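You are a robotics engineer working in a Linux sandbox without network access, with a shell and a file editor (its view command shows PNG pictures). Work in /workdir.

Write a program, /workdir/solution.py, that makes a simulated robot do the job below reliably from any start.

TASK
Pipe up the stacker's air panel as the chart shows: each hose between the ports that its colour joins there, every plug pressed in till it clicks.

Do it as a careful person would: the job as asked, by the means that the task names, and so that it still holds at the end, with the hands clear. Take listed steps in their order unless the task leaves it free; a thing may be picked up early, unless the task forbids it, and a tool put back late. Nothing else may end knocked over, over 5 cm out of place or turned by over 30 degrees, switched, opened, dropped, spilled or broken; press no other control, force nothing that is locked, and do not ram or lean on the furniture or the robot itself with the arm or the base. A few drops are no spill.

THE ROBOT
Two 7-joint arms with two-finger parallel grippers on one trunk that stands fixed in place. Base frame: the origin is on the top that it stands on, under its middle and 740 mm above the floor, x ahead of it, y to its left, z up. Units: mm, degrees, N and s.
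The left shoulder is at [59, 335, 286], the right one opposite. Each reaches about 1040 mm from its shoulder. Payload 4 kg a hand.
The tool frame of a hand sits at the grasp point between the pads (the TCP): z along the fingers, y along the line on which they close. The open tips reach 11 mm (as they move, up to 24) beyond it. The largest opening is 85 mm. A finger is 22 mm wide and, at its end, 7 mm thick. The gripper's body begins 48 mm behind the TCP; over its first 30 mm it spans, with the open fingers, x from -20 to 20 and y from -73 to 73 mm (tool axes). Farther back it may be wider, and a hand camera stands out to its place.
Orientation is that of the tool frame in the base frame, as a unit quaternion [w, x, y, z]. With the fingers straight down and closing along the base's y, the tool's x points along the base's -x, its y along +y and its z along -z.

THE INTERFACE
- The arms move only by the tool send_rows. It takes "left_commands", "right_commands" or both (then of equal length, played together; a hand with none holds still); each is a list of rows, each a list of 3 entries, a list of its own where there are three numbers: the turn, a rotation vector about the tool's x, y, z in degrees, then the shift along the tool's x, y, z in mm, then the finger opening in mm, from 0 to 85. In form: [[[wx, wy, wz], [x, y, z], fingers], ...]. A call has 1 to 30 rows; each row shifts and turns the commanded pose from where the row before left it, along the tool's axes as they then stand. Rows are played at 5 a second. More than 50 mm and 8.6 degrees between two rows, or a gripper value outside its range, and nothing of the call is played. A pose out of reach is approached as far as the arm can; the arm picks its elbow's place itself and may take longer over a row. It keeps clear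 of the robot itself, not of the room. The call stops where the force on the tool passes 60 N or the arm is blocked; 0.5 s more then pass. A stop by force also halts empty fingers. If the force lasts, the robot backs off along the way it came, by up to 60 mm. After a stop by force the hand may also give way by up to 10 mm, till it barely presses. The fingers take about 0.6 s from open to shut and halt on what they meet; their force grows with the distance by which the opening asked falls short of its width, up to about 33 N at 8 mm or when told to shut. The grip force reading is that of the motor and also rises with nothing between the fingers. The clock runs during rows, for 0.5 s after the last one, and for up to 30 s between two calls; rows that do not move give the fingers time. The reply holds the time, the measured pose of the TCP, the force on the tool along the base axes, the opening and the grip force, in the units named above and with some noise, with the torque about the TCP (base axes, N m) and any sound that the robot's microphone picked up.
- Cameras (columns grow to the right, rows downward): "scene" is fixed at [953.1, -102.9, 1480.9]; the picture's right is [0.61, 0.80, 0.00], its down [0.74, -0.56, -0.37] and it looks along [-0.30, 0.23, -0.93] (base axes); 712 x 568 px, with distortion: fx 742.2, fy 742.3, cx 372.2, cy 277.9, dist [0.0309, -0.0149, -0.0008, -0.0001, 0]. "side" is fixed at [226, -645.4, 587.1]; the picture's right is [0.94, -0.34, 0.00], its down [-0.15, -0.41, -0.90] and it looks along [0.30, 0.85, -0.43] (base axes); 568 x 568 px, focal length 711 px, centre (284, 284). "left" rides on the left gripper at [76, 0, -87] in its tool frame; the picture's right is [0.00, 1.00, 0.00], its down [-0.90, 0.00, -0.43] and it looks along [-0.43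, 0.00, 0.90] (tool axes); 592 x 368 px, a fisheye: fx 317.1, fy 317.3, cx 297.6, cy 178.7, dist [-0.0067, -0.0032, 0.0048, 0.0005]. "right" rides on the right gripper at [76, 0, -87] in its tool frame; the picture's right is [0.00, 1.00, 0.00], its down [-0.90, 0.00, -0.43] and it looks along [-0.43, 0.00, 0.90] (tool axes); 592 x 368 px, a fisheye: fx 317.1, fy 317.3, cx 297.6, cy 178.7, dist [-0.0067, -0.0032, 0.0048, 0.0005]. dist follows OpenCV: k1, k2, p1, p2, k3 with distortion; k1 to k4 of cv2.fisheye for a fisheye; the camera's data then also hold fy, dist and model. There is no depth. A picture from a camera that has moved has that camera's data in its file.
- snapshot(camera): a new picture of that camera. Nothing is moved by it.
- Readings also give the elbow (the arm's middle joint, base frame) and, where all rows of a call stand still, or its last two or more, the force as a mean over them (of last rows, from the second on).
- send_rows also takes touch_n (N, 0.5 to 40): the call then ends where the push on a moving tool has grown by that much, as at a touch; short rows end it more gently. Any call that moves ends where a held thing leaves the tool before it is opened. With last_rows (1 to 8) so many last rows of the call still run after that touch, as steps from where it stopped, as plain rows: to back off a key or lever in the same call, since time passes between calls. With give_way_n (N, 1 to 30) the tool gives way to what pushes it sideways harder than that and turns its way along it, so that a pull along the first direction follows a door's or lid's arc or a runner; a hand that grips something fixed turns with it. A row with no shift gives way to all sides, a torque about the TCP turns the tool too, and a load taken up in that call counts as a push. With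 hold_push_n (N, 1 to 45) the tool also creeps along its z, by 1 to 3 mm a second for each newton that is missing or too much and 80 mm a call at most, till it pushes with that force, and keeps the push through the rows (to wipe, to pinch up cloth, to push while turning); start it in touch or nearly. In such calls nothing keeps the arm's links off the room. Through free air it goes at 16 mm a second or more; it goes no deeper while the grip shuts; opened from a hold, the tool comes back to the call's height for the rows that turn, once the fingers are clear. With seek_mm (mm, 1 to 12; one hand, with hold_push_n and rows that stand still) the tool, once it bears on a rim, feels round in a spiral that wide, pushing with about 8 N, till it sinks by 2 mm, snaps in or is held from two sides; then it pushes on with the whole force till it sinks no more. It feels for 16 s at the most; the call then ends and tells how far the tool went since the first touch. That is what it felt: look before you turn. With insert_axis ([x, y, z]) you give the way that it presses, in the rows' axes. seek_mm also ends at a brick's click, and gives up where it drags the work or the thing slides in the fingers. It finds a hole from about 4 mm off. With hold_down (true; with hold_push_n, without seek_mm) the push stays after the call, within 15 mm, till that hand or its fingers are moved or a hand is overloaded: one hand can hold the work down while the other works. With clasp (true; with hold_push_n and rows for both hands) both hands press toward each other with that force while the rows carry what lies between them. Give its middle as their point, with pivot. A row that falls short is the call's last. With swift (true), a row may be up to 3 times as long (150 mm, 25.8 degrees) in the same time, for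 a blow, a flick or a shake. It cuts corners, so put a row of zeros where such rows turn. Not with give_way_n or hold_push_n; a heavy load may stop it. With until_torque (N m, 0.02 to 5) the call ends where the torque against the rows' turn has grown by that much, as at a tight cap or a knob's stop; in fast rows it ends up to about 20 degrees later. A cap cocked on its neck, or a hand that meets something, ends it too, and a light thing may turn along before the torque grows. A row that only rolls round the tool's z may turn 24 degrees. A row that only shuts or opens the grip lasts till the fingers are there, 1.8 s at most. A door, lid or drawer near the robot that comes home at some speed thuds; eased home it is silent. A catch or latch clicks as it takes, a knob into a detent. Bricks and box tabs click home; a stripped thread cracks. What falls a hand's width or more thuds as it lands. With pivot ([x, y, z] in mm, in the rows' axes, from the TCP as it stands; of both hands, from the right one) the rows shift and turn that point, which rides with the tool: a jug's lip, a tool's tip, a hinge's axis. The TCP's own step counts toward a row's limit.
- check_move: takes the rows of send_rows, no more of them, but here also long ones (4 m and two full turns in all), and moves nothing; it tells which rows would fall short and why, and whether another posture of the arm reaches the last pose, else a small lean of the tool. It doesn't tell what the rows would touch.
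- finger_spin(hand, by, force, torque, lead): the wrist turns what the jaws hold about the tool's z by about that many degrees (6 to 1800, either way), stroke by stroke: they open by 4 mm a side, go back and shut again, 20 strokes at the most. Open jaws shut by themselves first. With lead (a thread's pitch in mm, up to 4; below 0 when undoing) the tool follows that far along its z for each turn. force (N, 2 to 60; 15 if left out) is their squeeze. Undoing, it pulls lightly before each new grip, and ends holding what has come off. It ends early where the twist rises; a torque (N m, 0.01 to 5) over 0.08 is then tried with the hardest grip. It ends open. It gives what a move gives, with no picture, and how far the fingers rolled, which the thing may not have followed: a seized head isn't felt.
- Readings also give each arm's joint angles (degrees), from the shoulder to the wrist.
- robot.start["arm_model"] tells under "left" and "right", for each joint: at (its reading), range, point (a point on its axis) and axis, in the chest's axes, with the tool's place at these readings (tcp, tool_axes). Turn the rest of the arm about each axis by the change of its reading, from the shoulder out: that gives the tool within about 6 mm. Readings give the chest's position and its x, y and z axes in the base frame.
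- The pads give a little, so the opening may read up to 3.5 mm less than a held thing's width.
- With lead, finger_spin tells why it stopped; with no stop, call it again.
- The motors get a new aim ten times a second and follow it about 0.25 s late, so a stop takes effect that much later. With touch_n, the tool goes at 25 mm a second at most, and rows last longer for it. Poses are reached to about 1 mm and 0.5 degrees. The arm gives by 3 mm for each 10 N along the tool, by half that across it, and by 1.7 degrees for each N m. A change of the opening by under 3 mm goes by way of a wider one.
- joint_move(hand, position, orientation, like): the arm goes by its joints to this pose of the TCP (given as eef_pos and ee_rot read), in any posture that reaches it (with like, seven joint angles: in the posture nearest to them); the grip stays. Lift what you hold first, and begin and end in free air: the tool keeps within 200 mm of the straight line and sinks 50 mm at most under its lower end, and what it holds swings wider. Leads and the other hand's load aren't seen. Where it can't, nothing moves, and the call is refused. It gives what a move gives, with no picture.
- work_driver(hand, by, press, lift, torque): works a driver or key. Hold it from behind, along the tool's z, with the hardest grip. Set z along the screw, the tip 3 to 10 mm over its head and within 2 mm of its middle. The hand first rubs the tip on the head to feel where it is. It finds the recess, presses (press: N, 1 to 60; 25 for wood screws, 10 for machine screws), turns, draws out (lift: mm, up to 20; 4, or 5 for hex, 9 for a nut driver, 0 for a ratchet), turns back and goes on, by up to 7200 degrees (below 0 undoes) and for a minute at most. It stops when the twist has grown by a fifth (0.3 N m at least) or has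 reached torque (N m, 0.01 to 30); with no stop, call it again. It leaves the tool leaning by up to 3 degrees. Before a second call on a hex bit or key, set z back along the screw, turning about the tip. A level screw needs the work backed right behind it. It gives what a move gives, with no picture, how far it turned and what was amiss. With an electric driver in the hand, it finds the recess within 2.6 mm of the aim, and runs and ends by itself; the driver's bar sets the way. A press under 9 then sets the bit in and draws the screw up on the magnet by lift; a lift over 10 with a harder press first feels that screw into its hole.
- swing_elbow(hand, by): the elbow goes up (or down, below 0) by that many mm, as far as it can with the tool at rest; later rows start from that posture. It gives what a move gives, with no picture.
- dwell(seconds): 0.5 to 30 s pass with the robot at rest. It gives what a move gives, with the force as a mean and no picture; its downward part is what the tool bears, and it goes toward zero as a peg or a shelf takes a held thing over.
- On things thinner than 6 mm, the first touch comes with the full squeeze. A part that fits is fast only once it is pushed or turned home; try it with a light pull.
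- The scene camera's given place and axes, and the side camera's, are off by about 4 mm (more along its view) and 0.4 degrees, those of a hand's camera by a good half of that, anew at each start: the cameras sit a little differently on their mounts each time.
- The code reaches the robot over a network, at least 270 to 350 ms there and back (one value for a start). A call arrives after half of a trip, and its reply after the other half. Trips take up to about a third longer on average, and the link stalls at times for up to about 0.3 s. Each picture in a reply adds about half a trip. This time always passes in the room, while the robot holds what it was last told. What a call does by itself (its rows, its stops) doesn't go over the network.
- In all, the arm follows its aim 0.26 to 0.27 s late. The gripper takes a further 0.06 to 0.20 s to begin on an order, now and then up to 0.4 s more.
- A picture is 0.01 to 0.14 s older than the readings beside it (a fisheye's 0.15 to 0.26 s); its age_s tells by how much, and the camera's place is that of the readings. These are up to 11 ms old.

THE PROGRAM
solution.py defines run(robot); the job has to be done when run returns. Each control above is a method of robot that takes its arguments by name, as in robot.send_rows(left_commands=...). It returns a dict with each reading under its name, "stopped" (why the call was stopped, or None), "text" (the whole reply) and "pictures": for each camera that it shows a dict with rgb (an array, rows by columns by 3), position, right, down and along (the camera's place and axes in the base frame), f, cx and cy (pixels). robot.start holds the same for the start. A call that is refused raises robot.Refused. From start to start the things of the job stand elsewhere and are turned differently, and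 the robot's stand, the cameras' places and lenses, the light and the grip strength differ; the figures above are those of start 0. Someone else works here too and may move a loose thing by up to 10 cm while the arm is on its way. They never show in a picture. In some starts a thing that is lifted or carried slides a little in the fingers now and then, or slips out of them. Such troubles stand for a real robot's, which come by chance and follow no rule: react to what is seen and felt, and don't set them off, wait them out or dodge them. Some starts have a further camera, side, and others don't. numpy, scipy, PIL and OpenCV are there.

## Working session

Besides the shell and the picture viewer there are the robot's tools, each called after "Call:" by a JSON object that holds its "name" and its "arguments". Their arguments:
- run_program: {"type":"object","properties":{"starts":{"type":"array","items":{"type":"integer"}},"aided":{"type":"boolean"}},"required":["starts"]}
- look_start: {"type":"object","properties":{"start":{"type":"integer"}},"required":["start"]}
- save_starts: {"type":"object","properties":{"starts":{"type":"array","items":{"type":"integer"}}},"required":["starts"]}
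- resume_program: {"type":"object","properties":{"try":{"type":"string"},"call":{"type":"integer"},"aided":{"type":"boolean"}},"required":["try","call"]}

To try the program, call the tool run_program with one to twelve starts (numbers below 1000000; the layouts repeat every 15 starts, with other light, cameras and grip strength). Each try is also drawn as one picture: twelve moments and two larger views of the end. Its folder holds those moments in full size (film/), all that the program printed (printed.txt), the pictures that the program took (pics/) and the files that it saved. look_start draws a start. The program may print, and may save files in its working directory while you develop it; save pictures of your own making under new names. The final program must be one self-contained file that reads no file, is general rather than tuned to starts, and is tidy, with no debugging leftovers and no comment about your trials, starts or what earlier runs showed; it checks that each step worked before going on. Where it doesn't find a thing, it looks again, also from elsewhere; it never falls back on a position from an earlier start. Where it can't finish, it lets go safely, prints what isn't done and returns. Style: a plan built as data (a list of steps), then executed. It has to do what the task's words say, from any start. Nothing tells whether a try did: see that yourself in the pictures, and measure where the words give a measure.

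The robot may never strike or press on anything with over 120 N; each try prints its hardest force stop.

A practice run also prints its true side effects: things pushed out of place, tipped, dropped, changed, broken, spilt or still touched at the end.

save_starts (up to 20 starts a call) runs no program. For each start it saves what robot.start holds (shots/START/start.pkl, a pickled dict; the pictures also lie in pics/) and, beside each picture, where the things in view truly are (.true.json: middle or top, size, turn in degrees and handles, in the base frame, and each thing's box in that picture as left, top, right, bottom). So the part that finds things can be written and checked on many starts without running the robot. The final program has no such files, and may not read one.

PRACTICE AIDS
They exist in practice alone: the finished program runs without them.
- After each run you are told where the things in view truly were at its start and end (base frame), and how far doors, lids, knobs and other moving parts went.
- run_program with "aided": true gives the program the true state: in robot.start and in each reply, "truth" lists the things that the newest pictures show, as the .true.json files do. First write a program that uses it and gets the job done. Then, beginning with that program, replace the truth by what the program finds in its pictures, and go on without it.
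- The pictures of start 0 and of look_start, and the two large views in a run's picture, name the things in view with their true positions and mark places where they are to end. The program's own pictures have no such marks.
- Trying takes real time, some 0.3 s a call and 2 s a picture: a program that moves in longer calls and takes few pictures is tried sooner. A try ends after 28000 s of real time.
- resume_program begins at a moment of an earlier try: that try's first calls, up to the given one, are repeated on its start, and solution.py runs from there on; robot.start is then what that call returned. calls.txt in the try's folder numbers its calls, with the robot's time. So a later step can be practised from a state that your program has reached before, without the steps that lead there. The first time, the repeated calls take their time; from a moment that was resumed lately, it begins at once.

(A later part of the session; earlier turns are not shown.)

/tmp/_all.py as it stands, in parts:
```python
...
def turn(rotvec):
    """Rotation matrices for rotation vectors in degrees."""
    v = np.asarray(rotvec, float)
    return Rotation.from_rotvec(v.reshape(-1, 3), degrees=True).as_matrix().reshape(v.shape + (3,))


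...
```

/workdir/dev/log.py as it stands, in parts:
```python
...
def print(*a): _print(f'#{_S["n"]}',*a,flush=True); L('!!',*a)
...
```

```bash
cd /workdir/dev; cat src/50_plugs.py src/48_outline.py; cat log.py lg.py sh.py tr.py
```

```text
# ---------------------------------------------------------------- finding the plugs

def plug_match(view, colour, middles, axes):
    """How well plugs at these places explain a picture, up to about 1; what is hidden counts for nothing."""
    sight = unit(middles - view.pose.p)
    facing = dot(sight, axes)[:, None, None]
    side = unit(np.cross(axes, sight))[:, None]
    depth = np.cross(axes[:, None], side)
    ahead = np.cross(sight[:, None], side)
    step = np.maximum(1.3, 1.1 * view.pixel_size(middles))[:, None, None]

    # Six parts of four pairs of points each, one point on the plug's colour and one off it: the sleeve's
    # two sides, its two ends where nipple and ferrule leave them free, the hose, and the sleeve's middle.
    across, along = (v[:, None] for v in grid([-1.0, 1.0], [-9.5, -3.0, 3.0, 9.5]))
    outline, outward = [along * axes[:, None] + SLEEVE_RADIUS * across * side], [across * side]
    end, across = (v[:, None] for v in grid([-1.0, 1.0], [-0.78, -0.65, 0.65, 0.78]))
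    bulge = end * np.sqrt(1 - across ** 2) * np.sign(facing)
    outline.append(end * SLEEVE_HALF * axes[:, None] + SLEEVE_RADIUS * (across * side + bulge * depth))
    outward.append(end * ahead)
    outline, outward = np.concatenate(outline, 1), np.concatenate(outward, 1)
    along, across = (v[:, None] for v in grid([-28.0, -35.0], [-1.0, 1.0]))
    hose, flank = along * axes[:, None], across * (HOSE_RADIUS + 2.5 + step) * side
    core = np.array([[-8.0], [-3.0], [3.0], [8.0]]) * axes[:, None]
    front = np.array([[21.0], [25.0], [29.0], [33.0]]) * axes[:, None]
    inside = np.concatenate([outline - step * outward, hose, core], 1)
    outside = np.concatenate([outline + step * outward, hose + flank, front], 1)
    values = view.sample(view.layer(colour) + 2 * view.free, middles[:, None] + np.stack([inside, outside]))
    seen = (values.min(0) >= 1.999).reshape(-1, 6, 4)
    parts = (contrast(colour, *(values - 2)).reshape(-1, 6, 4) * seen).sum(-1) / 4
    share = seen.mean(-1)
    worst = np.where(share > 0.4, parts / np.maximum(share, 0.4), 1).min(-1)
    return 0.65 * parts.mean(-1) + 0.35 * worst * share.mean(-1)


def trail(view, plug):
    """How clearly a picture shows a hose that leaves the plug, from 0 to 1; what is hidden counts for half."""
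    root, back = view.project(plug.at(np.array([-23.0, -24.0]))) @ [1, 1j]
    size = view.pixel_size(plug.middle)
    stretch = np.clip(abs(back - root) * size, 0.6, 1.0) / size
    lean, bend = (v[:, None] for v in grid(np.radians(np.arange(-24, 25, 8)), np.radians(np.arange(-10, 11, 2))))
    course = np.exp(1j * (np.angle(back - root) + lean + bend * np.arange(12)))
    flank = 1j * course * ((HOSE_RADIUS + 3) / size + 1)
    points = root + 5 * stretch * np.cumsum(course, 1) + np.array([0, 1, -1])[:, None, None] * flank
    values = values_at(view.layer(plug.colour) + 2 * view.free, np.stack([points.real, points.imag], -1)) - 2
    ridge = contrast(plug.colour, values[0], values[1:].max(0)).clip(0, 0.7) / 0.7
    return np.where(values.min(0) > -0.001, ridge, 0.5).mean(1).max()


def polish(view, plug, level=None):
    """The plug near this one that matches a picture best; lying flat at a level if one is given."""
    R = frame(plug.axis, UP if plug.lying else [1, 0, 0])
    spread = [3, 3, 1e-6, 1e-6, 8] if level else [5, 5, 5, 14, 14]

    def unpack(x):
        return plug.middle + x[..., :3], unit(np.insert(np.radians(x[..., 3:]), 2, 1.0, -1) @ R.T)

    x, match = anneal(lambda x: plug_match(view, plug.colour, *unpack(x)), np.zeros(5), spread, 8, 72)
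    return Plug(plug.colour, *unpack(x), match)


def distinct(plugs, view, gap=11.0):
    """The best matching plugs first, without those that show in the same place as a better one."""
    kept = []
    for plug in sorted(plugs, key=lambda p: -p.match):
        sight = plug.middle - view.pose.p
        if all(norm(np.cross(sight, unit(other.middle - view.pose.p))) > gap for other in kept):
            kept.append(plug)
    return kept


def likeliest(view, colour, middles, axes, most):
    """Those of these plugs that a picture bears out best."""
    match = plug_match(view, colour, middles, axes)
    plugs = distinct([Plug(colour, middles[i], axes[i], match[i]) for i in np.argsort(-match)[:600]], view)[:5 * most]
    return sorted(plugs, key=lambda plug: -plug.match - 0.6 * trail(view, plug))[:most]


def spot_lying(view, colour, allowed, most=3):
    """The plugs that seem to lie flat on the bench in a picture, at allowed places."""
    size = abs(view.pose.p[2]) / view.f[0] * 1.15
    middles = view.on_level(peaks(view.layer(colour), SLEEVE_RADIUS / size, 0.06, 150), SLEEVE_RADIUS)
    middles = middles[allowed(middles)]
    if not len(middles):
        return []
    index, yaw, along = grid(np.arange(len(middles)), np.arange(0, 360, 15), [-4, 0, 4])
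    plugs = likeliest(view, colour, middles[index] + along[:, None] * heading(yaw), heading(yaw), most)
    return [polish(view, plug, SLEEVE_RADIUS) for plug in plugs]


def spot_anywhere(view, colour, allowed, most=3):
    """The plugs, at any height and slope, that a picture seems to show at allowed places."""
    pixels = np.concatenate([peaks(view.layer(colour), radius, 0.06, 40) for radius in (7, 11, 17)])
    middles = (view.pose.p + np.geomspace(95, 460, 13)[:, None, None] * view.rays(pixels)).reshape(-1, 3)
    middles = middles[allowed(middles)]
    if not len(middles):
        return []
    slopes = [(0, 1), (18, 6), (42, 10), (66, 14), (90, 20), (118, 12), (150, 6)]
    axes = np.concatenate([heading(np.arange(n) * 360 / n) * np.sin(np.radians(s)) - UP * np.cos(np.radians(s))
                           for s, n in slopes])
    i, j = grid(np.arange(len(middles)), np.arange(len(axes)))
    return [polish(view, plug) for plug in likeliest(view, colour, middles[i], axes[j], most)]


def spot(view, colour, room, allowed):
    """The plugs that a hand's picture shows at allowed places, measured, the clearest first."""
    guesses = spot_lying(view, colour, allowed) + spot_anywhere(view, colour, allowed)
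    plugs = [settle([view], plug, room) for plug in guesses if plug.match > 0.35]
    return distinct([plug for plug in plugs if allowed(plug.middle[None])[0]], view)


def settle(views, plug, room):
    """Measures a plug; as lying flat on the bench or the plate unless the pictures tell otherwise."""
    eye = views[-1].pose.p
    sight = unit(plug.middle - eye)
    best = measure(views, plug)
    if len(views) == 1:
        mirrored = Plug(plug.colour, best.middle, best.axis - 2 * (best.axis @ sight) * sight)
        best = min(best, measure(views, mirrored), key=lambda fit: fit.misfit + 25 * fit.axis[2] ** 2 * (1 - fit.axis[2] ** 2))
    if best.middle[2] < 35 and sight[2] < -0.2:
        level = SLEEVE_RADIUS + min(room.ground(best.middle), PANEL_BLOCKS[0, 4])
        middle = best.middle + (len(views) == 1) * sight * (level - best.middle[2]) / sight[2]
        flat = measure(views, Plug(plug.colour, middle, unit(best.axis - sight * best.axis[2] / sight[2])), level)
        if flat.misfit < best.misfit + 18:
            return flat
    return best


def follow_up(view, known, fresh, room):
    """A known plug measured anew with one more picture, in which these plugs were spotted; None if it isn't there."""
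    sight = view.pose.p - known.middle
    views = [old for old in known.views if angle_between(old.pose.p - known.middle, sight) > 15][-2:] + [view]
    starts = [known] + [plug for plug in fresh if norm(plug.middle - known.middle) < 25]
    fits = [fit for fit in (settle(views, start, room) for start in starts) if fit.agreed]
    if not fits and certain(known) and any(norm(np.cross(plug.middle - known.middle, unit(sight))) < 4 for plug in starts[1:]):
        return replace(known, views=views)
    return min(fits, key=lambda fit: fit.misfit, default=None)


def certain(plug):
    """Whether a plug is known well enough to reach for it: seen lying flat, or from two sides."""
    sights = np.array([view.pose.p - plug.middle for view in plug.views]).reshape(-1, 3)
    spread = angle_between(sights[:, None], sights).max(initial=0)
    return plug.match > 0.62 and (spread > 28 or plug.flat and norm(sights).min() < 330)


def fit_sway(views, hose):
    """Bends the model of a hose between its two plugs to where the pictures show it."""
    layers = [cv2.GaussianBlur(view.layer(hose.colour), (0, 0), 1.5)
              - cv2.GaussianBlur(view.layer(hose.colour), (0, 0), 3.0 / view.pixel_size(hose.plugs[0].middle) + 4)
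              for view in views]

    def score(x):
        curves = hose_curves(*hose.plugs, x.reshape(-1, 2, 3))
        match = [view.sample(layer, curves).clip(0, 0.3).mean(-1) for view, layer in zip(views, layers)]
        return np.mean(match, 0) / 0.3 - 0.05 * (x ** 2).mean(-1) / 50 ** 2

    hose.sway = anneal(score, np.zeros(6), [45, 45, 5] * 2, 10, 240)[0].reshape(2, 3)


# ---------------------------------------------------------------- measuring a plug by the outline of its sleeve

SIDE_POINTS = grid([-1.0, 1.0], np.linspace(-10.5, 10.5, 8))             # side, place along the sleeve
END_POINTS = grid([-1.0, 1.0], np.radians([-60, -49, -38, 38, 49, 60]))  # end, angle round its rim
RIM_RADIUS, RIM_HALF = 7.85, 12.75                                       # a sleeve's size as its rounded edges show it
EDGE_NOISE, VIEW_SHIFT, VIEW_BLOOM = 0.3, 0.7, 0.2                       # pixels, mm, pixels


def outline(view, middles, axes, nudge=0.0):
    """The pixels of points on the outlines of sleeves; nudge slides the points along the outline."""
    middles, axes = middles[..., None, :], axes[..., None, :]
    eye = view.pose.p - middles
    height = dot(eye, axes)[..., None]
    near, share = unit(eye - height * axes), RIM_RADIUS / np.maximum(norm(eye - height * axes)[..., None], 9)
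    across = np.cross(axes, near)
    side, along = (v[:, None] for v in SIDE_POINTS)
    sides = (along + nudge) * axes + RIM_RADIUS * (side * np.sqrt(1 - share ** 2) * across + share * near)
    end, angle = END_POINTS[0][:, None], END_POINTS[1][:, None] + nudge / RIM_RADIUS
    bulge = np.where(end * height > RIM_HALF, -1, 1)
    ends = end * RIM_HALF * axes + RIM_RADIUS * (np.sin(angle) * across + bulge * np.cos(angle) * near)
    return view.project(middles + np.concatenate([sides, ends], -2))


def find_edges(view, colour, middle, axis, reach):
    """Seeks the sleeve's edge across its outline: the pixels, the normals, which are found and which are in sight."""
    pixels = outline(view, middle, axis)
    normals = unit(outline(view, middle, axis, 0.3) - pixels)[:, ::-1] * [1, -1]
    normals *= np.sign(dot(normals, pixels - view.project(middle)))[:, None]
    t = np.arange(-reach - 3, reach + 3.01, 0.25)
    lines = pixels[:, None] + t[:, None] * normals[:, None]
    rgb, like = values_at(view.rgb, lines, cv2.INTER_CUBIC), values_at(view.layer(colour), lines)
    slope = norm(np.roll(rgb, 2, 1) - np.roll(rgb, -2, 1))
    leaves = contrast(colour, np.roll(like, 7, 1), np.roll(like, -7, 1))
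    best = (slope / (rgb.max(-1) + 0.3) * leaves.clip(0) * np.exp(-0.5 * (t / reach) ** 2) * (np.abs(t) <= reach)).argmax(1)
    rows = np.arange(len(best))
    weight = (slope - 0.5 * slope[rows, best, None]).clip(1e-9) * (np.abs(t - t[best, None]) < 1.6)
    offset = weight @ t / weight.sum(1)
    free = values_at(view.free, lines)
    in_sight = free[:, np.abs(t) <= 3].min(1) > 0.99
    return pixels + offset[:, None] * normals, normals, in_sight & (leaves[rows, best] > 0.25), in_sight


def measure(views, plug, level=None):
    """Fits a plug to its edges in the pictures, as lying flat with its middle at a level if one is given.

    Each picture may be a little shifted and blurred on its own.
    """
    base = frame(plug.axis, UP if plug.lying else [1, 0, 0])
    x = np.zeros(5 + 3 * len(views))
    spread = np.array([30, 30, 30, 40, 40] + [VIEW_SHIFT, VIEW_SHIFT, VIEW_BLOOM] * len(views))
    steps = np.vstack([np.zeros(len(x)), 0.02 * np.eye(len(x))])

    def unpack(x):
        own = x[..., 5:].reshape(x.shape[:-1] + (-1, 3))
        middle = plug.middle + x[..., :3]
        axis = unit(np.insert(np.radians(x[..., 3:5]), 2, 1.0, -1) @ base.T)
        return middle, axis, [(middle + own[..., i, :2] @ view.pose.R[:, :2].T, own[..., i, 2:]) for i, view in enumerate(views)]

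    for reach in (6.0, 4.0, 2.5, 2.0):
        _, axis, seen = unpack(x)
        edges = [find_edges(view, plug.colour, place, axis, reach) for view, (place, _) in zip(views, seen)]
        found = np.concatenate([edge[2] for edge in edges])
        for _ in range(4):
            middle, axis, seen = unpack(x + steps)
            misses = np.hstack([dot(outline(view, place, axis) - pixels, normals) + bloom
                                for view, (place, bloom), (pixels, normals, _, _) in zip(views, seen, edges)]) / EDGE_NOISE
            beliefs = (x + steps) / spread
            if level is not None:
                beliefs = np.column_stack([beliefs, (middle[:, 2] - level) / 0.6, np.degrees(axis[:, 2]) / 1.0])
            trust = found / np.sqrt(1 + (misses[0] / reach) ** 2)
            terms = np.hstack([misses * trust, beliefs])
            J = (terms[1:] - terms[0]) / 0.02
            x = x - np.linalg.solve(J @ J.T + 0.02 * np.eye(len(x)), J @ terms[0])
    in_sight = np.array([edge[3] for edge in edges])
    errors = np.where(found, np.abs(misses[0]), 99).reshape(in_sight.shape)
    middle, axis, seen = unpack(x)
    fit = Plug(plug.colour, middle, axis, views=list(views), flat=level is not None)
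    fit.misfit = (4 * np.log1p((np.minimum(errors, 5) / 2) ** 2) * in_sight).sum() + (beliefs[0] ** 2).sum()
    agreement = ((errors < 3) & in_sight).sum(1) / np.maximum(in_sight.sum(1), 14)
    matches = agreement * [plug_match(view, plug.colour, place[None], axis[None])[0] * (0.4 + 0.6 * trail(view, fit))
                           for view, (place, _) in zip(views, seen)]
    fit.match = matches.max() + 0.25 * np.sort([0, *matches])[-2]
    fit.agreed = agreement.min() > 0.5 and matches.min() > 0.2
    return fit




# ---- dev logging
import pickle, time, sys, traceback
np.set_printoptions(precision=1, suppress=True, linewidth=250)
_F=open('log.txt','w'); _print=print; _T0=time.time()
def L(*a): _print(*a,file=_F,flush=True)
def print(*a): _print(f'#{_S["n"]}',*a,flush=True); L('!!',*a)
_S={'n':0,'cpu':0,'col':None,'job':None}
_call=Rig.call; _move=Rig.move
def _c(self,control,**k):
    t=time.time(); cpu=time.process_time()-_S['cpu']
    try:
        r=_call(self,control,**k)
    except Refusal as e:
        h=k.get('hand','left'); L(f"   refused {str(e)[:20]} from {self.joints(h).round().astype(int)} to {np.round(k.get('like',[0])).astype(int)} w{self.width(h)} p{self.pose(h).p} -> {np.array(k.get('position',0))}"); raise
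    finally:
        _S['n']+=1; _S['cpu']=time.process_time()
    h=k.get('hand') or ('left' if 'left_commands' in k else 'right')
    n=self.now; ex=' '.join(f'{a[:5]}={b}' for a,b in k.items() if a in('touch_n','hold_push_n','seek_mm'))
    like=' dq %.0f'%np.abs(np.array(k['like'])-self.joints(h)).max() if 'like' in k else ' rows %d'%len(k.get(h+'_commands',[]))
    L(f"   #{_S['n']} t={n['time']:.0f} cpu {cpu:.0f} real {time.time()-t:.0f} {h[0]}{like} {ex} p{self.pose(h).p} q{self.joints(h).round().astype(int)} F{self.force(h)} w{self.width(h)} {n.get('heard','')} {[v for a,v in n.items() if 'first touch' in a] or ''} {(r or '').split(': ',1)[-1][:70]}")
    for l in n['text'].split('\n'):
        if not l.startswith(('left_','right_','chest','time','heard','stopped')) and 'joints allow' not in l and 'first touch' not in l: L('      txt',l[:150])
    return r
def _m(self,hand,*goals,**k):
    r=_move(self,hand,*goals,**k); T=self.pose(hand)
    if norm(T.p-goals[-1].p)>1.5: L(f"      miss {T.p-goals[-1].p} {norm(turn_of(T.R.T@goals[-1].R)):.1f}deg")
    return r
def _true(T,col): return [t for t in T or [] if t['name']==f'{col} hose plug']
def _l(self,camera):
    cpu=time.process_time()-_S['cpu']
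    r=self.robot.snapshot(camera=camera); _S['n']+=1; _S['cpu']=time.process_time()
    picture=r['pictures'][camera]
    hand = (self.pose(camera), self.width(camera)) if camera in HANDS else ()
    v=View(picture, self.mounts[camera], *hand); v.n=_S['n']; v.truth=r.get('truth')
    who='<'.join(sys._getframe(i).f_code.co_name for i in (2,3,4) )
    P=dict(picture); P['rgb']=cv2.imencode('.png',picture['rgb'])[1]
    j=_S['job']; hold=j and j.holding and j.work or None
    state=j and dict(panel=j.room.panel and (j.room.panel.p,j.room.panel.R),chart=j.room.chart and (j.room.chart.p,j.room.chart.R),
        hoses={c:[(p.middle,p.axis,p.match,p.port) for p in h.plugs] for c,h in j.room.hoses.items()},grip=hold and (hold.grip.p,hold.grip.R),col=_S['col'])
    with open('log.pkl','ab') as f: pickle.dump(dict(n=_S['n'],cam=camera,who=who,pic=P,now={k:x for k,x in self.now.items() if k not in('pictures','arm_model','text','truth')},truth=r.get('truth'),err=self.mounts[camera].error.copy(),state=state),f)
    tp=_true(v.truth,_S['col'])
    L(f"   #{_S['n']} look {camera} ({who}) cpu {cpu:.0f} true",[(t['centre'],t['yaw'],t['tilt']) for t in tp])
    if hold and tp:
        f=self.pose(hold.hand)*hold.grip.inverse(); t=min(tp,key=lambda t:norm(t['centre']-f.p))
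        L(f"      in-hand err (n,y,a) {f.local(t['centre'])-[0,0,1.5]} tilt believed {angle_between(f.R[:,2],-UP):.0f} true {t['tilt']}")
    return v
Rig.call=_c; Rig.look=_l; Rig.move=_m
def _P(p): return f"{p.middle} ax{(p.axis*100).round().astype(int)} m{p.match:.2f} v{len(p.views)}{'f' if p.flat else ''}"
def _wrap(cls,name,before=None,after=None):
    f=getattr(cls,name)
    def g(self,*a,**k):
        if before: before(self,*a)
        r=f(self,*a,**k)
        if after: after(self,r,*a)
        return r
    setattr(cls,name,g)
def _opt(tag):
    def g(self,o,*a):
        if o is None: L(tag,None); return
        yaw=bearing(self.room.panel.R[:,0]); tilt=90-angle_between(o.grip.R[:,2],UP)
        L(f"{tag} {o.plug.colour} {o.hand} cost {o.cost:.1f} tilt {tilt:.0f} plug {self.room.panel.local(o.plug.middle)} x-from {wrap(bearing(o.start.R[:,0])-yaw):.0f}",
          f"-> {o.port} from {wrap(bearing(o.end.R[:,0])-yaw):.0f} bend {o.bend} top {max(w.p[2] for w in o.way):.0f}" if o.port else f"grip {o.grip.p} -> {self.room.panel.local(o.end.p)} dir {wrap(bearing(o.end.R[:,2])-yaw):.0f}")
    return g
def _ref(self,r,hose,*a):
    tp=_true(self.views[-1].truth,hose.colour); out=[]
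    for p in r:
        t=min(tp,key=lambda t:norm(t['centre']-p.middle),default=None)
        out.append(_P(p)+('' if t is None else f" err{p.at(1.5)-t['centre']} tilt {min(angle_between(p.axis,UP),angle_between(p.axis,-UP)):.0f}/{t['tilt']}"))
    L('   refresh',' | '.join(out))
_wrap(Job,'__init__',after=lambda s,r,*a:_S.update(job=s))
_wrap(Job,'fit',before=lambda s,c:(_S.update(col=c),L('== fit',c)))
_wrap(Scout,'refresh',after=_ref)
_wrap(Scout,'survey_ports',after=lambda s,r:L('survey',s.room.panel.p,bearing(s.room.panel.R[:,0]),s.rig.mounts[s.hand].error,[len(x[1]) for x in s.survey.sightings]))
_wrap(Scout,'find_hoses',after=lambda s,r:L('hoses',*[f"\n  {c} {[_P(p) for p in h.plugs]}" for c,h in s.room.hoses.items()]))
_wrap(Planner,'order',after=lambda s,r,*a:L('order',r))
for _n in('first_plug','second_plug','staging','shifting'): _wrap(Planner,_n,after=_opt(_n))
_wrap(Pilot,'route',after=lambda s,r,h,a,b,*x:L(f'      route cost {r[0]:.1f} direct time {np.abs(a-b).max()/19:.1f} stops {len(r[1])-2}') if r[0]>np.abs(a-b).max()/19+8 else 0)
def _hang(self,p,col,held):
    t=[t for t in _true(self.views[-1].truth,col) if norm(t['centre']-held)>20]
    L('   hanging',p and _P(p),t and f"true rel {t[0]['centre']-held} az {bearing(t[0]['centre']-held):.0f}",p and f"seen az {bearing(p.middle-held):.0f}")
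_wrap(Scout,'hanging',after=_hang)
_wrap(Planner,'turn_to_land',after=lambda s,r,w:L(f"   turn {r} {w.port} from {wrap(bearing(w.end.R[:,0])-bearing(s.room.panel.R[:,0])):.0f} bend {w.bend:.0f} finish {at_angles(w.prospects[w.port][1],bearing(w.end.R[:,0])+w.bend):.1f}"))
_wrap(Job,'push_home',before=lambda s,k:L(f"   seat tool z {(s.work.end*s.work.grip).p}"))
_run=run
def run(robot):
    try: _run(robot)
    finally:
        j=_S['job']
        pickle.dump(dict(ports={p:j.room.port(p) for p in PORTS},sway={c:h.sway for c,h in j.room.hoses.items()}),open('end.pkl','wb'))
        _print(f"real {time.time()-_T0:.0f} s, cpu {time.process_time():.0f} s")
import sys,re
run=sys.argv[1]; a,b=int(sys.argv[2]),int(sys.argv[3]); n=0; full=len(sys.argv)>4
for l in open(f'/workdir/runs/{run}/log.txt'):
    m=re.match(r'\s+#(\d+)',l)
    if m: n=int(m.group(1))
    if a<=n<=b:
        l=re.sub(r' t=\d+ cpu \d+ real \d+| cpu \d+|\.0\b','',l.strip())
        l=re.sub(r'the force on the tool changed by as much.*','TOUCH',l); l=re.sub(r'it sank and bears.*','SANK',l)
        l=re.sub(r'stopped.*: |; the commanded pose.*| \(the readings.*','',l); l=re.sub(r'\(look<|<fit|<execute','',l); l=re.sub(r'\s+',' ',l).replace('[ ','[').replace(' ]',']')
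        if not full:
            if l.startswith('route'): continue
            l=re.sub(r' q\[[^]]*\]','',l)
            if ' dq ' in l: l=re.sub(r' F\[[^]]*\]','',l)
        print(l[:230])
# sh.py run n n n ... : montage of logged pictures
from lib import *
D=readlog(sys.argv[1]); ims=[]
for a in sys.argv[2:]:
    d=min(D,key=lambda d:abs(d['n']-int(a))); im=d['pic']['rgb'].copy()
    if d['cam']=='scene': im=im[60:428,60:652].copy()
    ims.append(cv2.putText(im,f"{d['n']} {d['cam']}",(4,14),0,.5,(255,0,255),1))
save('m1',mont(ims,2 if len(ims)<=4 else 3))
# history of each port's plug height
from lib import *
import re
def lite(run):
    f=f'/workdir/runs/{run}/lite.pkl'
    if not os.path.exists(f):
        out=[]
        with open(f'/workdir/runs/{run}/log.pkl','rb') as g:
            while True:
                try: d=pickle.load(g)
                except EOFError: break
                d.pop('pic'); out.append(d)
        pickle.dump(out,open(f,'wb'))
    return pickle.load(open(f,'rb'))
if __name__=='__main__':
  for run in sys.argv[1:]:
    D=lite(run); P=Pose(*D[-1]['state']['panel']); print(run); out=[]
    for port,loc in PORTS.items():
        m=P.points(loc); h=[]; 
        for d in D:
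            if not d['truth'] or d['who'].startswith('look<press_in') and d['state']['grip']: continue
            T=[t for t in d['truth'] if t['name'].endswith('hose plug')]
            t=[t for t in T if norm(np.array(t['centre'])[:2]-m[:2])<7 and t['centre'][2]>m[2]]
            if t:
                z=round(t[0]['centre'][2]-m[2]-10.5); col=t[0]['name'].split()[0]
                if not h or h[-1][0]!=z: h.append([z,d['n'],d['n']])
                else: h[-1][2]=d['n']
            elif h and h[-1][0]!='out':
                c=[t for t in T if t['name'].startswith(col)]
                if len(c)==2: h.append(['out',d['n'],d['n']])
        out.append(port+' '+' '.join(f'{z}@{a}-{b}' if z!='out' else f'out@{a}' for z,a,b in h) if len(h)!=1 or h[0][0] else '')
    print('  ',' | '.join(o for o in out if o))
```

```bash
cd /workdir/dev; python tr.py 012_start16 012_start17 012_start19 012_start20 012_start23 012_start25 012_start26; python lg.py 012_start17 270 325
```

```text
012_start16
   AIR 222@362-362 0@372-459 | A 220@208-208 0@217-459 | C 221@131-131 1@141-459 | D 221@41-41 0@50-428 1@430-430 2@433-459 | IN 302@251-251 0@261-459 | UP 0@71-428 2@430-430 3@433-459
012_start17
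   AIR 140@221-221 0@231-317 out@320 | P 0@248-315 2@317-317 out@320 | A 0@57-294 1@299-299 out@302 | B  | D 139@70-80 2@93-156 3@157-157 out@160 0@276-351 | IN 139@187-187 1@199-351 | OUT 140@28-28 0@38-299 1@302-306 0@311-315 1@317-323 0@327-327 1@334-351 | UP 1@112-351 | DOWN 139@124-124 0@134-351
012_start19
   AIR 1@304-355 | P 221@271-271 0@281-355 | A 140@232-232 1@241-318 2@321-321 3@324-355 | C 140@141-141 0@150-173 2@175-175 out@177 | D 302@27-27 2@40-173 3@175-355 | IN 220@199-199 0@209-212 1@215-215 2@220-355 | OUT 1@258-318 2@321-321 3@324-335 2@346-355 | UP 6@81-175 out@177 | DOWN 0@172-173 2@175-175 3@177-355
012_start20
   AIR 3@456-464 | P 140@316-316 1@327-464 | A 219@216-216 1@225-286 2@289-289 4@292-292 out@295 | B 0@203-284 1@286-289 2@292-292 3@295-295 out@298 | D 220@49-49 0@59-464 | IN 140@172-172 0@182-284 1@286-292 3@295-295 4@298-300 5@303-345 out@348 | OUT 0@283-284 1@286-286 2@289-289 3@292-292 7@295-295 out@298 | DOWN 220@116-116 1@128-464
012_start23
   AIR 139@358-358 0@368-398 | P 1@388-398 | A 219@298-298 0@308-331 1@333-333 2@336-336 out@339 | B 0@264-331 1@333-333 out@336 | C 139@142-142 0@151-398 | D 141@50-50 1@61-398 | IN 219@222-222 0@232-331 1@333-398 | OUT 0@330-331 1@333-333 2@336-398
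012_start25
   P 140@298-298 out@326 222@336-336 0@345-534 | A 221@240-240 0@249-534 | D 299@54-54 1@63-458 2@461-534 | IN 140@195-195 2@208-534 | UP 0@90-134 2@136-136 out@139 | DOWN 299@123-123 0@134-534
012_start26
   AIR 140@257-257 1@266-285 2@288-363 1@367-367 2@373-421 | P  | A 141@205-205 1@217-237 2@239-241 4@243-243 6@246-367 8@373-391 9@394-421 | B 1@191-246 2@248-421 | C  | D 300@51-51 0@61-421 | IN 141@149-149 1@169-243 out@246 | OUT 0@236-237 1@239-239 2@241-241 4@243-243 out@246 | DOWN 
#270 l rows 2 touch=8 p[302.2 637. 87.7] F[0.5 0. -1.1] w15.4
#271 l rows 7 touch=5 p[302.8 637.3 81.2] F[3.7 -1. -3.7] w15.4 TOUCH
miss [1.4 0.3 6.] 0.5deg
#272 l rows 4 hold_=16 seek_=5 p[304.3 637. 72.9] F[2.3 0. 7.5] w15.4 snap [[1.2, -0.4, -6]] SANK
#273 l rows 5 hold_=2 p[304.3 637. 72.9] F[-0.3 -0.5 1.9] w15.4
#274 l rows 1 p[304.3 637. 72.8] F[-0.1 -0. 0.1] w32.4
#275 l rows 6 p[345.3 659.5 116.4] F[0.5 0.7 -0.1] w32.4
#276 look left press_in<seat_second) true [([141, 545, 70], 12, 2), ([291, 630, 59], 4, 2)]
#277 look scene (scene<seat_second) true [([141, 545, 70], 12, 2), ([291, 630, 59], 4, 2)]
== fit yellow
refresh [106.7 352. 66.9] ax[-18 -24 -95] m0.41 v1 err[-33.6 -34.4 -4.5] tilt 17/2
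#278 l dq 0 p[237.6 256.7 215.2] w32.4
#279 l dq 0 p[152.8 253.6 123.7] w32.4
#280 look left look_at<look_anew) true [([140, 386, 70], 50, 2), ([134, 433, 67], 57, 8)]
refresh
#281 l dq 1 p[252.3 357.7 208.5] w32.4
#282 look left look_at<look_anew) true [([140, 386, 70], 50, 2), ([134, 433, 67], 57, 8)]
refresh [128.7 437.3 65.3] ax[-11 -5 -99] m0.66 v1 err[-5.5 4.2 -3.2] tilt 7/8
#283 l dq 0 p[252.6 357.6 258.3] w32.4
#284 l dq 5 p[117.5 509.7 395.6] w32.4
#285 l dq 3 p[68.5 475.6 165.7] w32.4
#286 look left look_at<look_anew) true [([140, 386, 70], 50, 2), ([134, 433, 67], 57, 8)]
refresh [132.3 433.8 68.8] ax[-9 -8 -99] m0.79 v2 err[-1.8 0.7 0.3] tilt 7/8
second_plug yellow left cost 25.1 tilt 55 plug [-106.5 156.5 68.8] x-from -75 -> B from -90 bend 0 top 205
#287 l dq 5 p[35. 487.5 247.6] w32.4
#288 l dq 1 p[314.4 559.4 284.8] w32.4
#289 l dq 1 p[189.9 453.2 134.7] w32.4
#290 look left refresh<g) true [([140, 386, 70], 50, 2), ([134, 433, 67], 57, 8)]
refresh [132.4 433.7 69.] ax[-13 -3 -99] m0.96 v3 err[-1.8 0.7 0.5] tilt 8/8
#291 l rows 6 touch=12 p[161.1 443.9 98.4] F[7.3 2.3 -0.2] w32.4
miss [0.8 1.5 -0.2] 0.4deg
#292 l rows 6 touch=6 p[148.3 438. 82.6] F[6.7 3. 1.6] w32.4
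miss [1.6 0.5 0.6] 0.4deg
#293 l rows 1 p[147.6 437.5 82.5] F[7.1 2.5 0.8] w15.7
#294 look left take<seat_second) true [([140, 386, 70], 50, 2), ([130, 433, 67], 59, 1)]
in-hand err (n,y,a) [-2.2 0. 0.8] tilt believed 8 true 1
#295 l rows 30 touch=7 p[149.8 439.6 104.6] F[3.6 1.7 -0.5] w15.7 TOUCH
miss [-153. -100.4 3.6] 16.7deg
!! fit the yellow hose: carrying the yellow plug failed: TOUCH
#296 l rows 6 touch=5 p[147.8 437.1 91.] F[2.1 1.3 4.3] w15.7 TOUCH
miss [0.2 -0.6 8.5] 1.2deg
#297 l rows 1 p[147.8 437.3 92.1] F[1.8 0.8 3.1] w31.4
#298 l rows 6 p[189.9 447.8 136.6] F[0.7 0.1 0.4] w31.4
miss [0.7 -0.4 -4.4] 1.2deg
== fit yellow
#299 look left refresh<g) true [([140, 385, 70], 50, 2), ([135, 437, 67], 63, 6)]
refresh [131.6 437.9 68.8] ax[-14 -1 -99] m0.73 v1 err[-3.7 0.9 0.3] tilt 8/6
#300 l dq 7 p[230.3 403.8 244.3] w33.8
#301 l dq 1 p[226.7 337.8 184.2] w31.3 pop
#302 look left look_at<look_anew) true [([140, 385, 70], 50, 2), ([134, 437, 67], 63, 6)]
refresh [133.1 438.2 69.] ax[-8 1 -100] m0.91 v2 err[-1.1 1.2 0.5] tilt 4/6
second_plug yellow left cost 31.5 tilt 45 plug [-102.1 155.8 69.] x-from 15 -> B from -75 bend 0 top 205
#303 l dq 2 p[226.7 337.7 293.6] w31.3
#304 l dq 4 p[65.2 546.6 352.5] w31.3
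#305 l dq 3 p[120.5 499.5 131.4] w31.3
#306 look left refresh<g) true [([140, 385, 70], 50, 2), ([134, 437, 67], 63, 6)]
refresh [133.2 437.8 69.3] ax[-9 1 -100] m0.91 v3 err[-1. 0.9 0.8] tilt 5/6
#307 l rows 7 touch=12 p[126.2 480.9 110.8] F[1.8 0.4 3.1] w32 TOUCH
miss [-1.1 13.9 14.3] 1.1deg
#308 l rows 3 touch=12 p[127.8 481.5 111.3] F[4.3 2.9 4.4] w23.5 TOUCH
miss [0.5 14.5 14.8] 1.0deg
!! fit the yellow hose: the fingers met something on their way to the yellow plug
#309 l rows 1 p[127.9 481.8 111.4] F[-0.2 0.3 0.3] w32
#310 l rows 6 p[116.8 524.1 157.4] F[-0.2 -0.3 0.1] w32.6
miss [-2.2 -1.2 -1.4] 1.5deg
== fit yellow
#311 look left refresh<g) true [([140, 385, 70], 50, 2), ([134, 437, 67], 63, 5)]
refresh
#312 l dq 1 p[52.2 590.6 369.8] w32.2
#313 l dq 2 p[226.9 433.8 371.9] w32.2
#314 l dq 2 p[241.8 385.4 219.1] w32.2
#315 look left look_at<look_anew) true [([140, 385, 70], 50, 2), ([134, 437, 67], 63, 5)]
refresh [125.5 440.2 62.8] ax[-8 1 -100] m0.61 v1 err[-8.6 3.2 -5.7] tilt 5/5
#316 l dq 9 p[218.4 331.7 150.1] w31.7 the arm was blocked
txt stops so far: 1
!! fit the yellow hose: the left arm was the arm was blocked
== fit yellow
#317 look left refresh<g) true [([140, 385, 70], 50, 2), ([130, 438, 67], 61, 1)]
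refresh
#318 l dq 2 p[260.6 355.7 295.2] w32.5 pop
txt stops so far: 1
#319 l dq 21 p[212.4 526.9 278.2] w31.8 pop the arm was blocked
txt stops so far: 2
!! fit the yellow hose: the left arm was the arm was blocked
== fit yellow
#320 look left refresh<g) true [([140, 385, 70], 50, 2), ([130, 438, 67], 61, 1)]
refresh [129. 438.7 65.9] ax[0 -1 -100] m0.67 v2 err[-1. 0.7 -2.6] tilt 1/1
second_plug yellow left cost 31.3 tilt 55 plug [-101.6 159.8 65.9] x-from -90 -> B from -105 bend 0 top 205
#321 l dq 1 p[327.7 651.6 555.2] w31.8
txt stops so far: 2
#322 l dq 1 p[181.5 439.9 138.3] w31.8
txt stops so far: 2
#323 look left refresh<g) true [([140, 385, 70], 50, 2), ([131, 437, 67], 61, 2)]
refresh [128.8 438.3 67.9] ax[1 1 -100] m0.89 v2 err[-2.2 1.3 -0.6] tilt 1/2
#324 l rows 6 touch=12 p[154.7 438.1 100.9] F[0.1 0.4 0.8] w31.8
txt stops so far: 2
#325 l rows 6 touch=6 p[141.8 437.8 83.] F[-1.6 -1. 0.3] w31.9
txt stops so far: 2
```

```bash
cd /workdir/dev; python sh.py 012_start17 277 294 299 302 315 317; ls /workdir/runs/012_start17 /workdir/runs/012_start17/film; python lg.py 012_start17 298 303 f;  python lg.py 012_start17 314 320 f
```

```text
/workdir/runs/012_start17:
calls.txt
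end.pkl
film
film.png
lite.pkl
log.pkl
log.txt
pics
printed.txt
solution.py

/workdir/runs/012_start17/film:
00_0s.png
01_23s.png
02_86s.png
03_128s.png
04_166s.png
05_260s.png
06_330s.png
07_450s.png
08_564s.png
09_695s.png
10_967s.png
11_1053s.png
#298 l rows 6 p[189.9 447.8 136.6] q[10 43 55 121 -12 72 43] F[0.7 0.1 0.4] w31.4
miss [0.7 -0.4 -4.4] 1.2deg
== fit yellow
#299 look left refresh<g) true [([140, 385, 70], 50, 2), ([135, 437, 67], 63, 6)]
refresh [131.6 437.9 68.8] ax[-14 -1 -99] m0.73 v1 err[-3.7 0.9 0.3] tilt 8/6
route cost 42.4 direct time 1.9 stops 1
route cost 53.4 direct time 2.4 stops 1
route cost 44.2 direct time 2.9 stops 1
route cost 53.4 direct time 2.9 stops 2
route cost 45.9 direct time 3 stops 1
#300 l dq 7 p[230.3 403.8 244.3] q[32 25 48 114 5 87 59] F[1.8 14.9 -28.7] w33.8
#301 l dq 1 p[226.7 337.8 184.2] q[45 30 28 120 8 77 79] F[0.6 0.1 1.] w31.3 pop
#302 look left look_at<look_anew) true [([140, 385, 70], 50, 2), ([134, 437, 67], 63, 6)]
refresh [133.1 438.2 69.] ax[-8 1 -100] m0.91 v2 err[-1.1 1.2 0.5] tilt 4/6
second_plug yellow left cost 31.5 tilt 45 plug [-102.1 155.8 69.] x-from 15 -> B from -75 bend 0 top 205
route cost 69.9 direct time 4.5 stops 2
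route cost 72.7 direct time 5 stops 2
route cost 122.2 direct time 4.5 stops 2
route cost 76.2 direct time 6 stops 2
route cost 123.6 direct time 5 stops 2
#303 l dq 2 p[226.7 337.7 293.6] q[46 17 28 112 12 97 79] F[0.6 -0.5 -0.1] w31.3
#314 l dq 2 p[241.8 385.4 219.1] q[22 19 39 116 -1 80 20] F[0.4 0.1 0.8] w32.2
#315 look left look_at<look_anew) true [([140, 385, 70], 50, 2), ([134, 437, 67], 63, 5)]
refresh [125.5 440.2 62.8] ax[-8 1 -100] m0.61 v1 err[-8.6 3.2 -5.7] tilt 5/5
#316 l dq 9 p[218.4 331.7 150.1] q[37 45 -16 124 28 80 82] F[8.4 17.4 -2.2] w31.7 the arm was blocked
txt stops so far: 1
!! fit the yellow hose: the left arm was the arm was blocked
== fit yellow
#317 look left refresh<g) true [([140, 385, 70], 50, 2), ([130, 438, 67], 61, 1)]
refresh
route cost 29.9 direct time 5 stops 2
route cost 36.7 direct time 5.6 stops 2
route cost 1066.8 direct time 6.1 stops 2
route cost 1045.5 direct time 5.9 stops 1
route cost 30.7 direct time 6.5 stops 2
#318 l dq 2 p[260.6 355.7 295.2] q[-10 30 5 97 -5 111 115] F[0.3 1. -2.3] w32.5 pop
txt stops so far: 1
#319 l dq 21 p[212.4 526.9 278.2] q[-35 35 39 92 -13 110 151] F[-1.2 1.2 0.8] w31.8 pop the arm was blocked
txt stops so far: 2
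!! fit the yellow hose: the left arm was the arm was blocked
== fit yellow
#320 look left refresh<g) true [([140, 385, 70], 50, 2), ([130, 438, 67], 61, 1)]
refresh [129. 438.7 65.9] ax[0 -1 -100] m0.67 v2 err[-1. 0.7 -2.6] tilt 1/1
second_plug yellow left cost 31.3 tilt 55 plug [-101.6 159.8 65.9] x-from -90 -> B from -105 bend 0 top 205
route cost 43.2 direct time 3.9 stops 2
route cost 49.7 direct time 3.8 stops 2
route cost 48.5 direct time 5.3 stops 1
route cost 40.5 direct time 7 stops 1
route cost 55.8 direct time 5.2 stops 2
```

View /workdir/dev/m1.png

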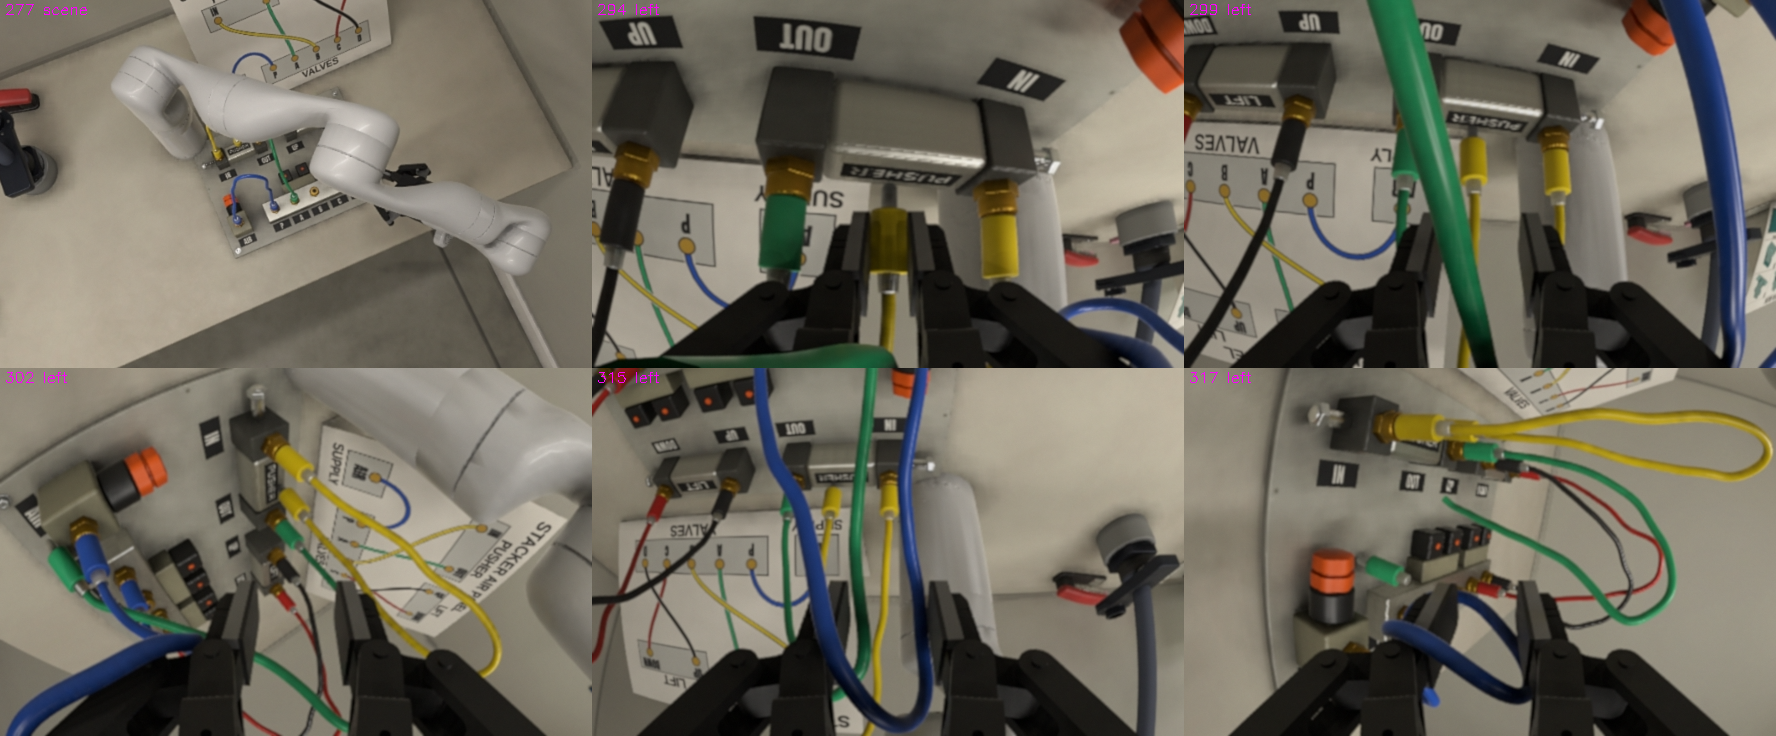

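```bash
cd /workdir/dev; cat > ops.py <<'E'
import sys,re
for run in sys.argv[1:]:
    print('=====',run); n=0; out=[]
    for l in open(f'/workdir/runs/{run}/log.txt'):
        m=re.match(r'\s+#(\d+)',l)
        if m: n=int(m.group(1))
        l=l.strip()
        if l.startswith('survey'): print(re.sub(r'\s+',' ',l)[:50])
        if l.startswith('order'): print(l)
        m=re.match(r'(first_plug|second_plug|staging|shifting) (\w+) (\w+) cost ([\d.]+) tilt (-?\d+) plug \[(.*?)\] x-from (-?\d+) (.*)',l)
        if m:
            p=[round(float(x)) for x in m[6].split()]
            rest=re.sub(r' top \d+| bend 0.0|\.0','',m[8]) if m[1][1]!='t' and m[1]!='shifting' else ''
            out.append(f"\n#{n} {m[1][:3]} {m[2]}{'R' if m[3]=='right' else ''} c{float(m[4]):.0f} t{m[5]} {p if m[1]!='first_plug' else ''} {'f'+m[7] if m[1]=='second_plug' else ''} {rest}")
        elif re.match(r'(first_plug|second_plug|staging|shifting) None',l): out.append(' '+l[:3]+'None')
        elif l.startswith('turn'):
            m=re.match(r'turn (\w+) (\w+) from (-?\d+) bend (-?\d+) finish ([\d.]+)',l); out.append(f" turn({m[2]} {m[3]},b{m[4]},fin{float(m[5]):.0f})")
        elif l.startswith('!!'): out.append(f' !!#{n} '+l.split(': ',1)[-1][:45])
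        elif ' snap' in l: out.append(' S')
        elif ' pop' in l: out.append(f' POP#{n}')
    print(''.join(out))
E
python ops.py 012_start17 012_start16 012_start19 012_start20
```

```text
===== 012_start17
survey [288.9 540.5 0. ] 90.01283325877696 [ 0.4 -
order ('green', 'black', 'red', 'yellow', 'blue')
survey [289. 540. 0.] 89.88515608782845 [ 0.1 -0.1

#15 fir green c9 t55   -> OUT from -30 bend -90 turn(OUT -30,b-90,fin1) S
#41 sec green c2 t55 [-94, 100, 34] f-74 -> A from -45 S
#60 fir black c16 t35   -> D from -90 bend 90 turn(D -70,b90,fin4) turn(D -70,b90,fin4)
#96 sec black c3 t45 [147, 55, 34] f-60 -> UP from 15 S
#115 fir red c11 t35   -> DOWN from 30 bend -90 turn(DOWN 30,b-90,fin0) S
#140 sec red c24 t45 [48, 123, 34] f-93 -> C from -90 S
#160 fir yellowR c21 t35   -> IN from -135 bend 90 turn(IN -135,b90,fin5) S !!#208 no loose yellow plug can be made out
#210 fir blue c5 t45   -> AIR from -135 bend 90 turn(AIR -135,b90,fin0) S
#233 sec blue c1 t45 [-103, -32, 35] f-120 -> P from -90 S
#261 sec black c2 t45 [23, -70, 19] f-100 -> D from -60 S
#286 sec yellow c25 t55 [-106, 156, 69] f-75 -> B from -90 !!#295 carrying the yellow plug failed: stopped in r POP#301
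#302 sec yellow c32 t45 [-102, 156, 69] f15 -> B from -75 !!#308 the fingers met something on their way to the !!#316 the left arm was stopped on its way: stopped  POP#318 POP#319 !!#319 the left arm was stopped on its way: stopped 
#320 sec yellow c31 t55 [-102, 160, 66] f-90 -> B from -105 !!#329 carrying the yellow plug failed: stopped in r
#337 sec yellow c32 t45 [-99, 156, 69] f-60 -> B from -75 !!#341 the fingers met something on their way to the !!#353 fit the yellow hose; fit the green hose
===== 012_start16
survey [620.9 355.4 0. ] 44.830806879946664 [ 0.9 
order ('black', 'red', 'green', 'yellow', 'blue')
survey [620.7 354.5 0. ] 45.04728010366542 [-0.7 2
 firNone
#15 sta black c8 t-15 [243, 113, 8]  
#31 fir black c8 t45   -> D from 135 bend -90 turn(D 135,b-90,fin2) S
#52 sec black c6 t55 [154, 40, 27] f90 -> UP from -165 S firNone
#75 sta red c7 t-30 [224, -114, 8]   firNone
#90 sta red c8 t-15 [-125, -72, 8]   firNone
#104 sta red c8 t-15 [-215, -68, 8]  
#118 fir red c34 t35   -> C from -135 bend -90 turn(C -135,b-90,fin24) S !!#167 no loose red plug can be made out
#169 fir greenR c10 t45   -> OUT from 165 bend 90 !!#186 the right arm can't get there
#197 fir green c10 t45   -> A from -135 bend -90 turn(A -135,b-90,fin2) S
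#220 sec green c4 t55 [-82, 56, 33] f-165 -> OUT from -150 S
#240 fir yellow c11 t55   -> IN from -135 bend 90 turn(IN -135,b90,fin3) S
#264 sec yellow c12 t45 [-100, 103, 33] f-150 -> B from -105 !!#293 the yellow plug didn't click into B
#302 sec yellow c19 t55 [-101, 104, 33] f-150 -> B from -105 S
#322 fir blue c5 t45   -> AIR from -135 bend 90 !!#325 the left arm was stopped on its way: stopped 
#329 fir blue c6 t45   -> P from -165 bend -90 !!#330 the left arm was stopped on its way: stopped 
#331 fir blue c8 t35   -> AIR from -135 bend 90
#331 sta blue c2 t-30 [-321, -84, 8]   !!#333 the left arm was stopped on its way: stopped 
#337 fir blue c9 t35   -> AIR from -135 bend 90
#337 sta blue c2 t15 [-323, -84, 8]  
#350 fir blue c5 t45   -> AIR from -135 bend 90 turn(AIR -135,b90,fin0) S
#374 sec blue c2 t45 [-114, -48, 34] f-135 -> P from -105 S
#423 sec red c45 t55 [18, 85, 34] f90 -> DOWN from 45 !!#428 the red plug isn't where it was !!#429 the left arm was stopped on its way: stopped 
#433 sec red c38 t55 [70, 82, 32] f60 -> DOWN from 45 S !!#461 !! All hoses are in.
===== 012_start19
survey [657.5 318.1 0. ] 44.94128105978894 [ 2.2 0
order ('black', 'red', 'yellow', 'green', 'blue')
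survey [657.8 318.2 0. ] 44.98240382703828 [-0.6 0

#15 fir black c13 t35   -> D from 135 bend -90 turn(D 135,b-90,fin2)
#59 sec black c3 t45 [-124, -5, 32] f-164 -> UP from -165 firNone
#86 sta red c24 t-45 [222, -34, 8]   firNone
#102 sta red c4 t-15 [-140, -86, 8]   firNone
#117 sta red c9 t-15 [-106, -74, 8]  
#130 fir red c15 t45   -> C from -135 bend 90 turn(C -135,b90,fin10) S
#154 sec red c31 t45 [82, -64, 26] f-165 -> DOWN from -120 S !!#174 the left arm was stopped on its way: stopped  POP#176 !!#176 the left arm was stopped on its way: stopped 
#179 fir yellowR c7 t45   -> IN from -135 bend 90 turn(IN -135,b90,fin0) S secNone shiNone !!#212 no yellow plug can be taken as it lies
#215 fir green c13 t45   -> A from -135 bend -90 !!#220 the green plug isn't where it was
#223 fir green c13 t55   -> A from -135 bend -90 turn(A -135,b-90,fin5) S
#243 sec green c5 t45 [-90, 61, 34] f-165 -> OUT from -120 S
#262 fir blue c6 t55   -> P from 150 bend 90 turn(P 150,b90,fin1) S
#288 sec blue c5 t55 [-100, -68, 25] f-150 -> AIR from 165 S
#314 sec yellow c48 t45 [-85, 100, 14] f-138 -> B from 105 !!#318 the yellow plug isn't where it was !!#320 the left arm was stopped on its way: stopped 
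#328 sec yellow c26 t45 [-82, 104, 20] f40 -> B from 105 S !!#356 !! All hoses are in.
===== 012_start20
survey [656.1 317.4 0. ] 44.92308284086207 [ 0.1 -
order ('black', 'red', 'yellow', 'green', 'blue')
survey [656.7 317.4 0. ] 45.07089277785318 [-0.2 -
 firNone
#17 sta black c8 t-15 [232, 59, 8]  
#32 fir black c9 t35   -> D from 135 bend -90 turn(D 135,b-90,fin1) S
#61 sec black c5 t55 [155, 29, 26] f90 -> UP from -180 S firNone
#83 sta red c10 t-30 [236, -33, 8]  
#95 fir red c20 t45   -> DOWN from 75 bend -90 !!#101 the fingers met something on their way to the
#106 fir red c25 t35   -> DOWN from 60 bend -90 turn(DOWN 60,b-90,fin10) S
#132 sec red c17 t55 [149, 99, 34] f-135 -> C from 165 S
#154 fir yellowR c7 t45   -> IN from -135 bend 90 turn(IN -135,b90,fin0) S
#185 sec yellow c2 t55 [-91, 112, 34] f-105 -> B from -135 S
#206 fir green c12 t45   -> A from -135 bend -90 turn(A -135,b-90,fin3) S
#227 sec green c33 t45 [14, -33, 35] f-135 -> OUT from -105 !!#233 the fingers met something on their way to the
#239 sec green c41 t55 [14, -33, 35] f-135 -> OUT from -105 !!#246 the fingers met something on their way to the secNone
#252 shi green c34 t35 [16, -30, 33]  
#266 sec green c35 t45 [9, -50, 34] f-150 -> OUT from -105 S !!#285 the left arm was stopped on its way: stopped  !!#288 the left arm was stopped on its way: stopped  !!#291 the left arm was stopped on its way: stopped  POP#294 !!#294 the left arm was stopped on its way: stopped  POP#296
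#300 fir blue c12 t45   -> P from 165 bend 90 turn(P 165,b90,fin1) S secNone shiNone !!#329 no blue plug can be taken as it lies POP#347
#361 sec green c30 t45 [-267, 227, 8] f166 -> A from -120 !!#387 the green plug left the fingers
#398 sec green c18 t55 [-67, 48, 53] f-111 -> A from -105 !!#402 the green plug isn't where it was !!#435 no loose green plug can be made out
#437 sec blue c9 t35 [-214, 29, 16] f-171 -> AIR from -150 !!#466 fit the green hose; fit the yellow hose
```

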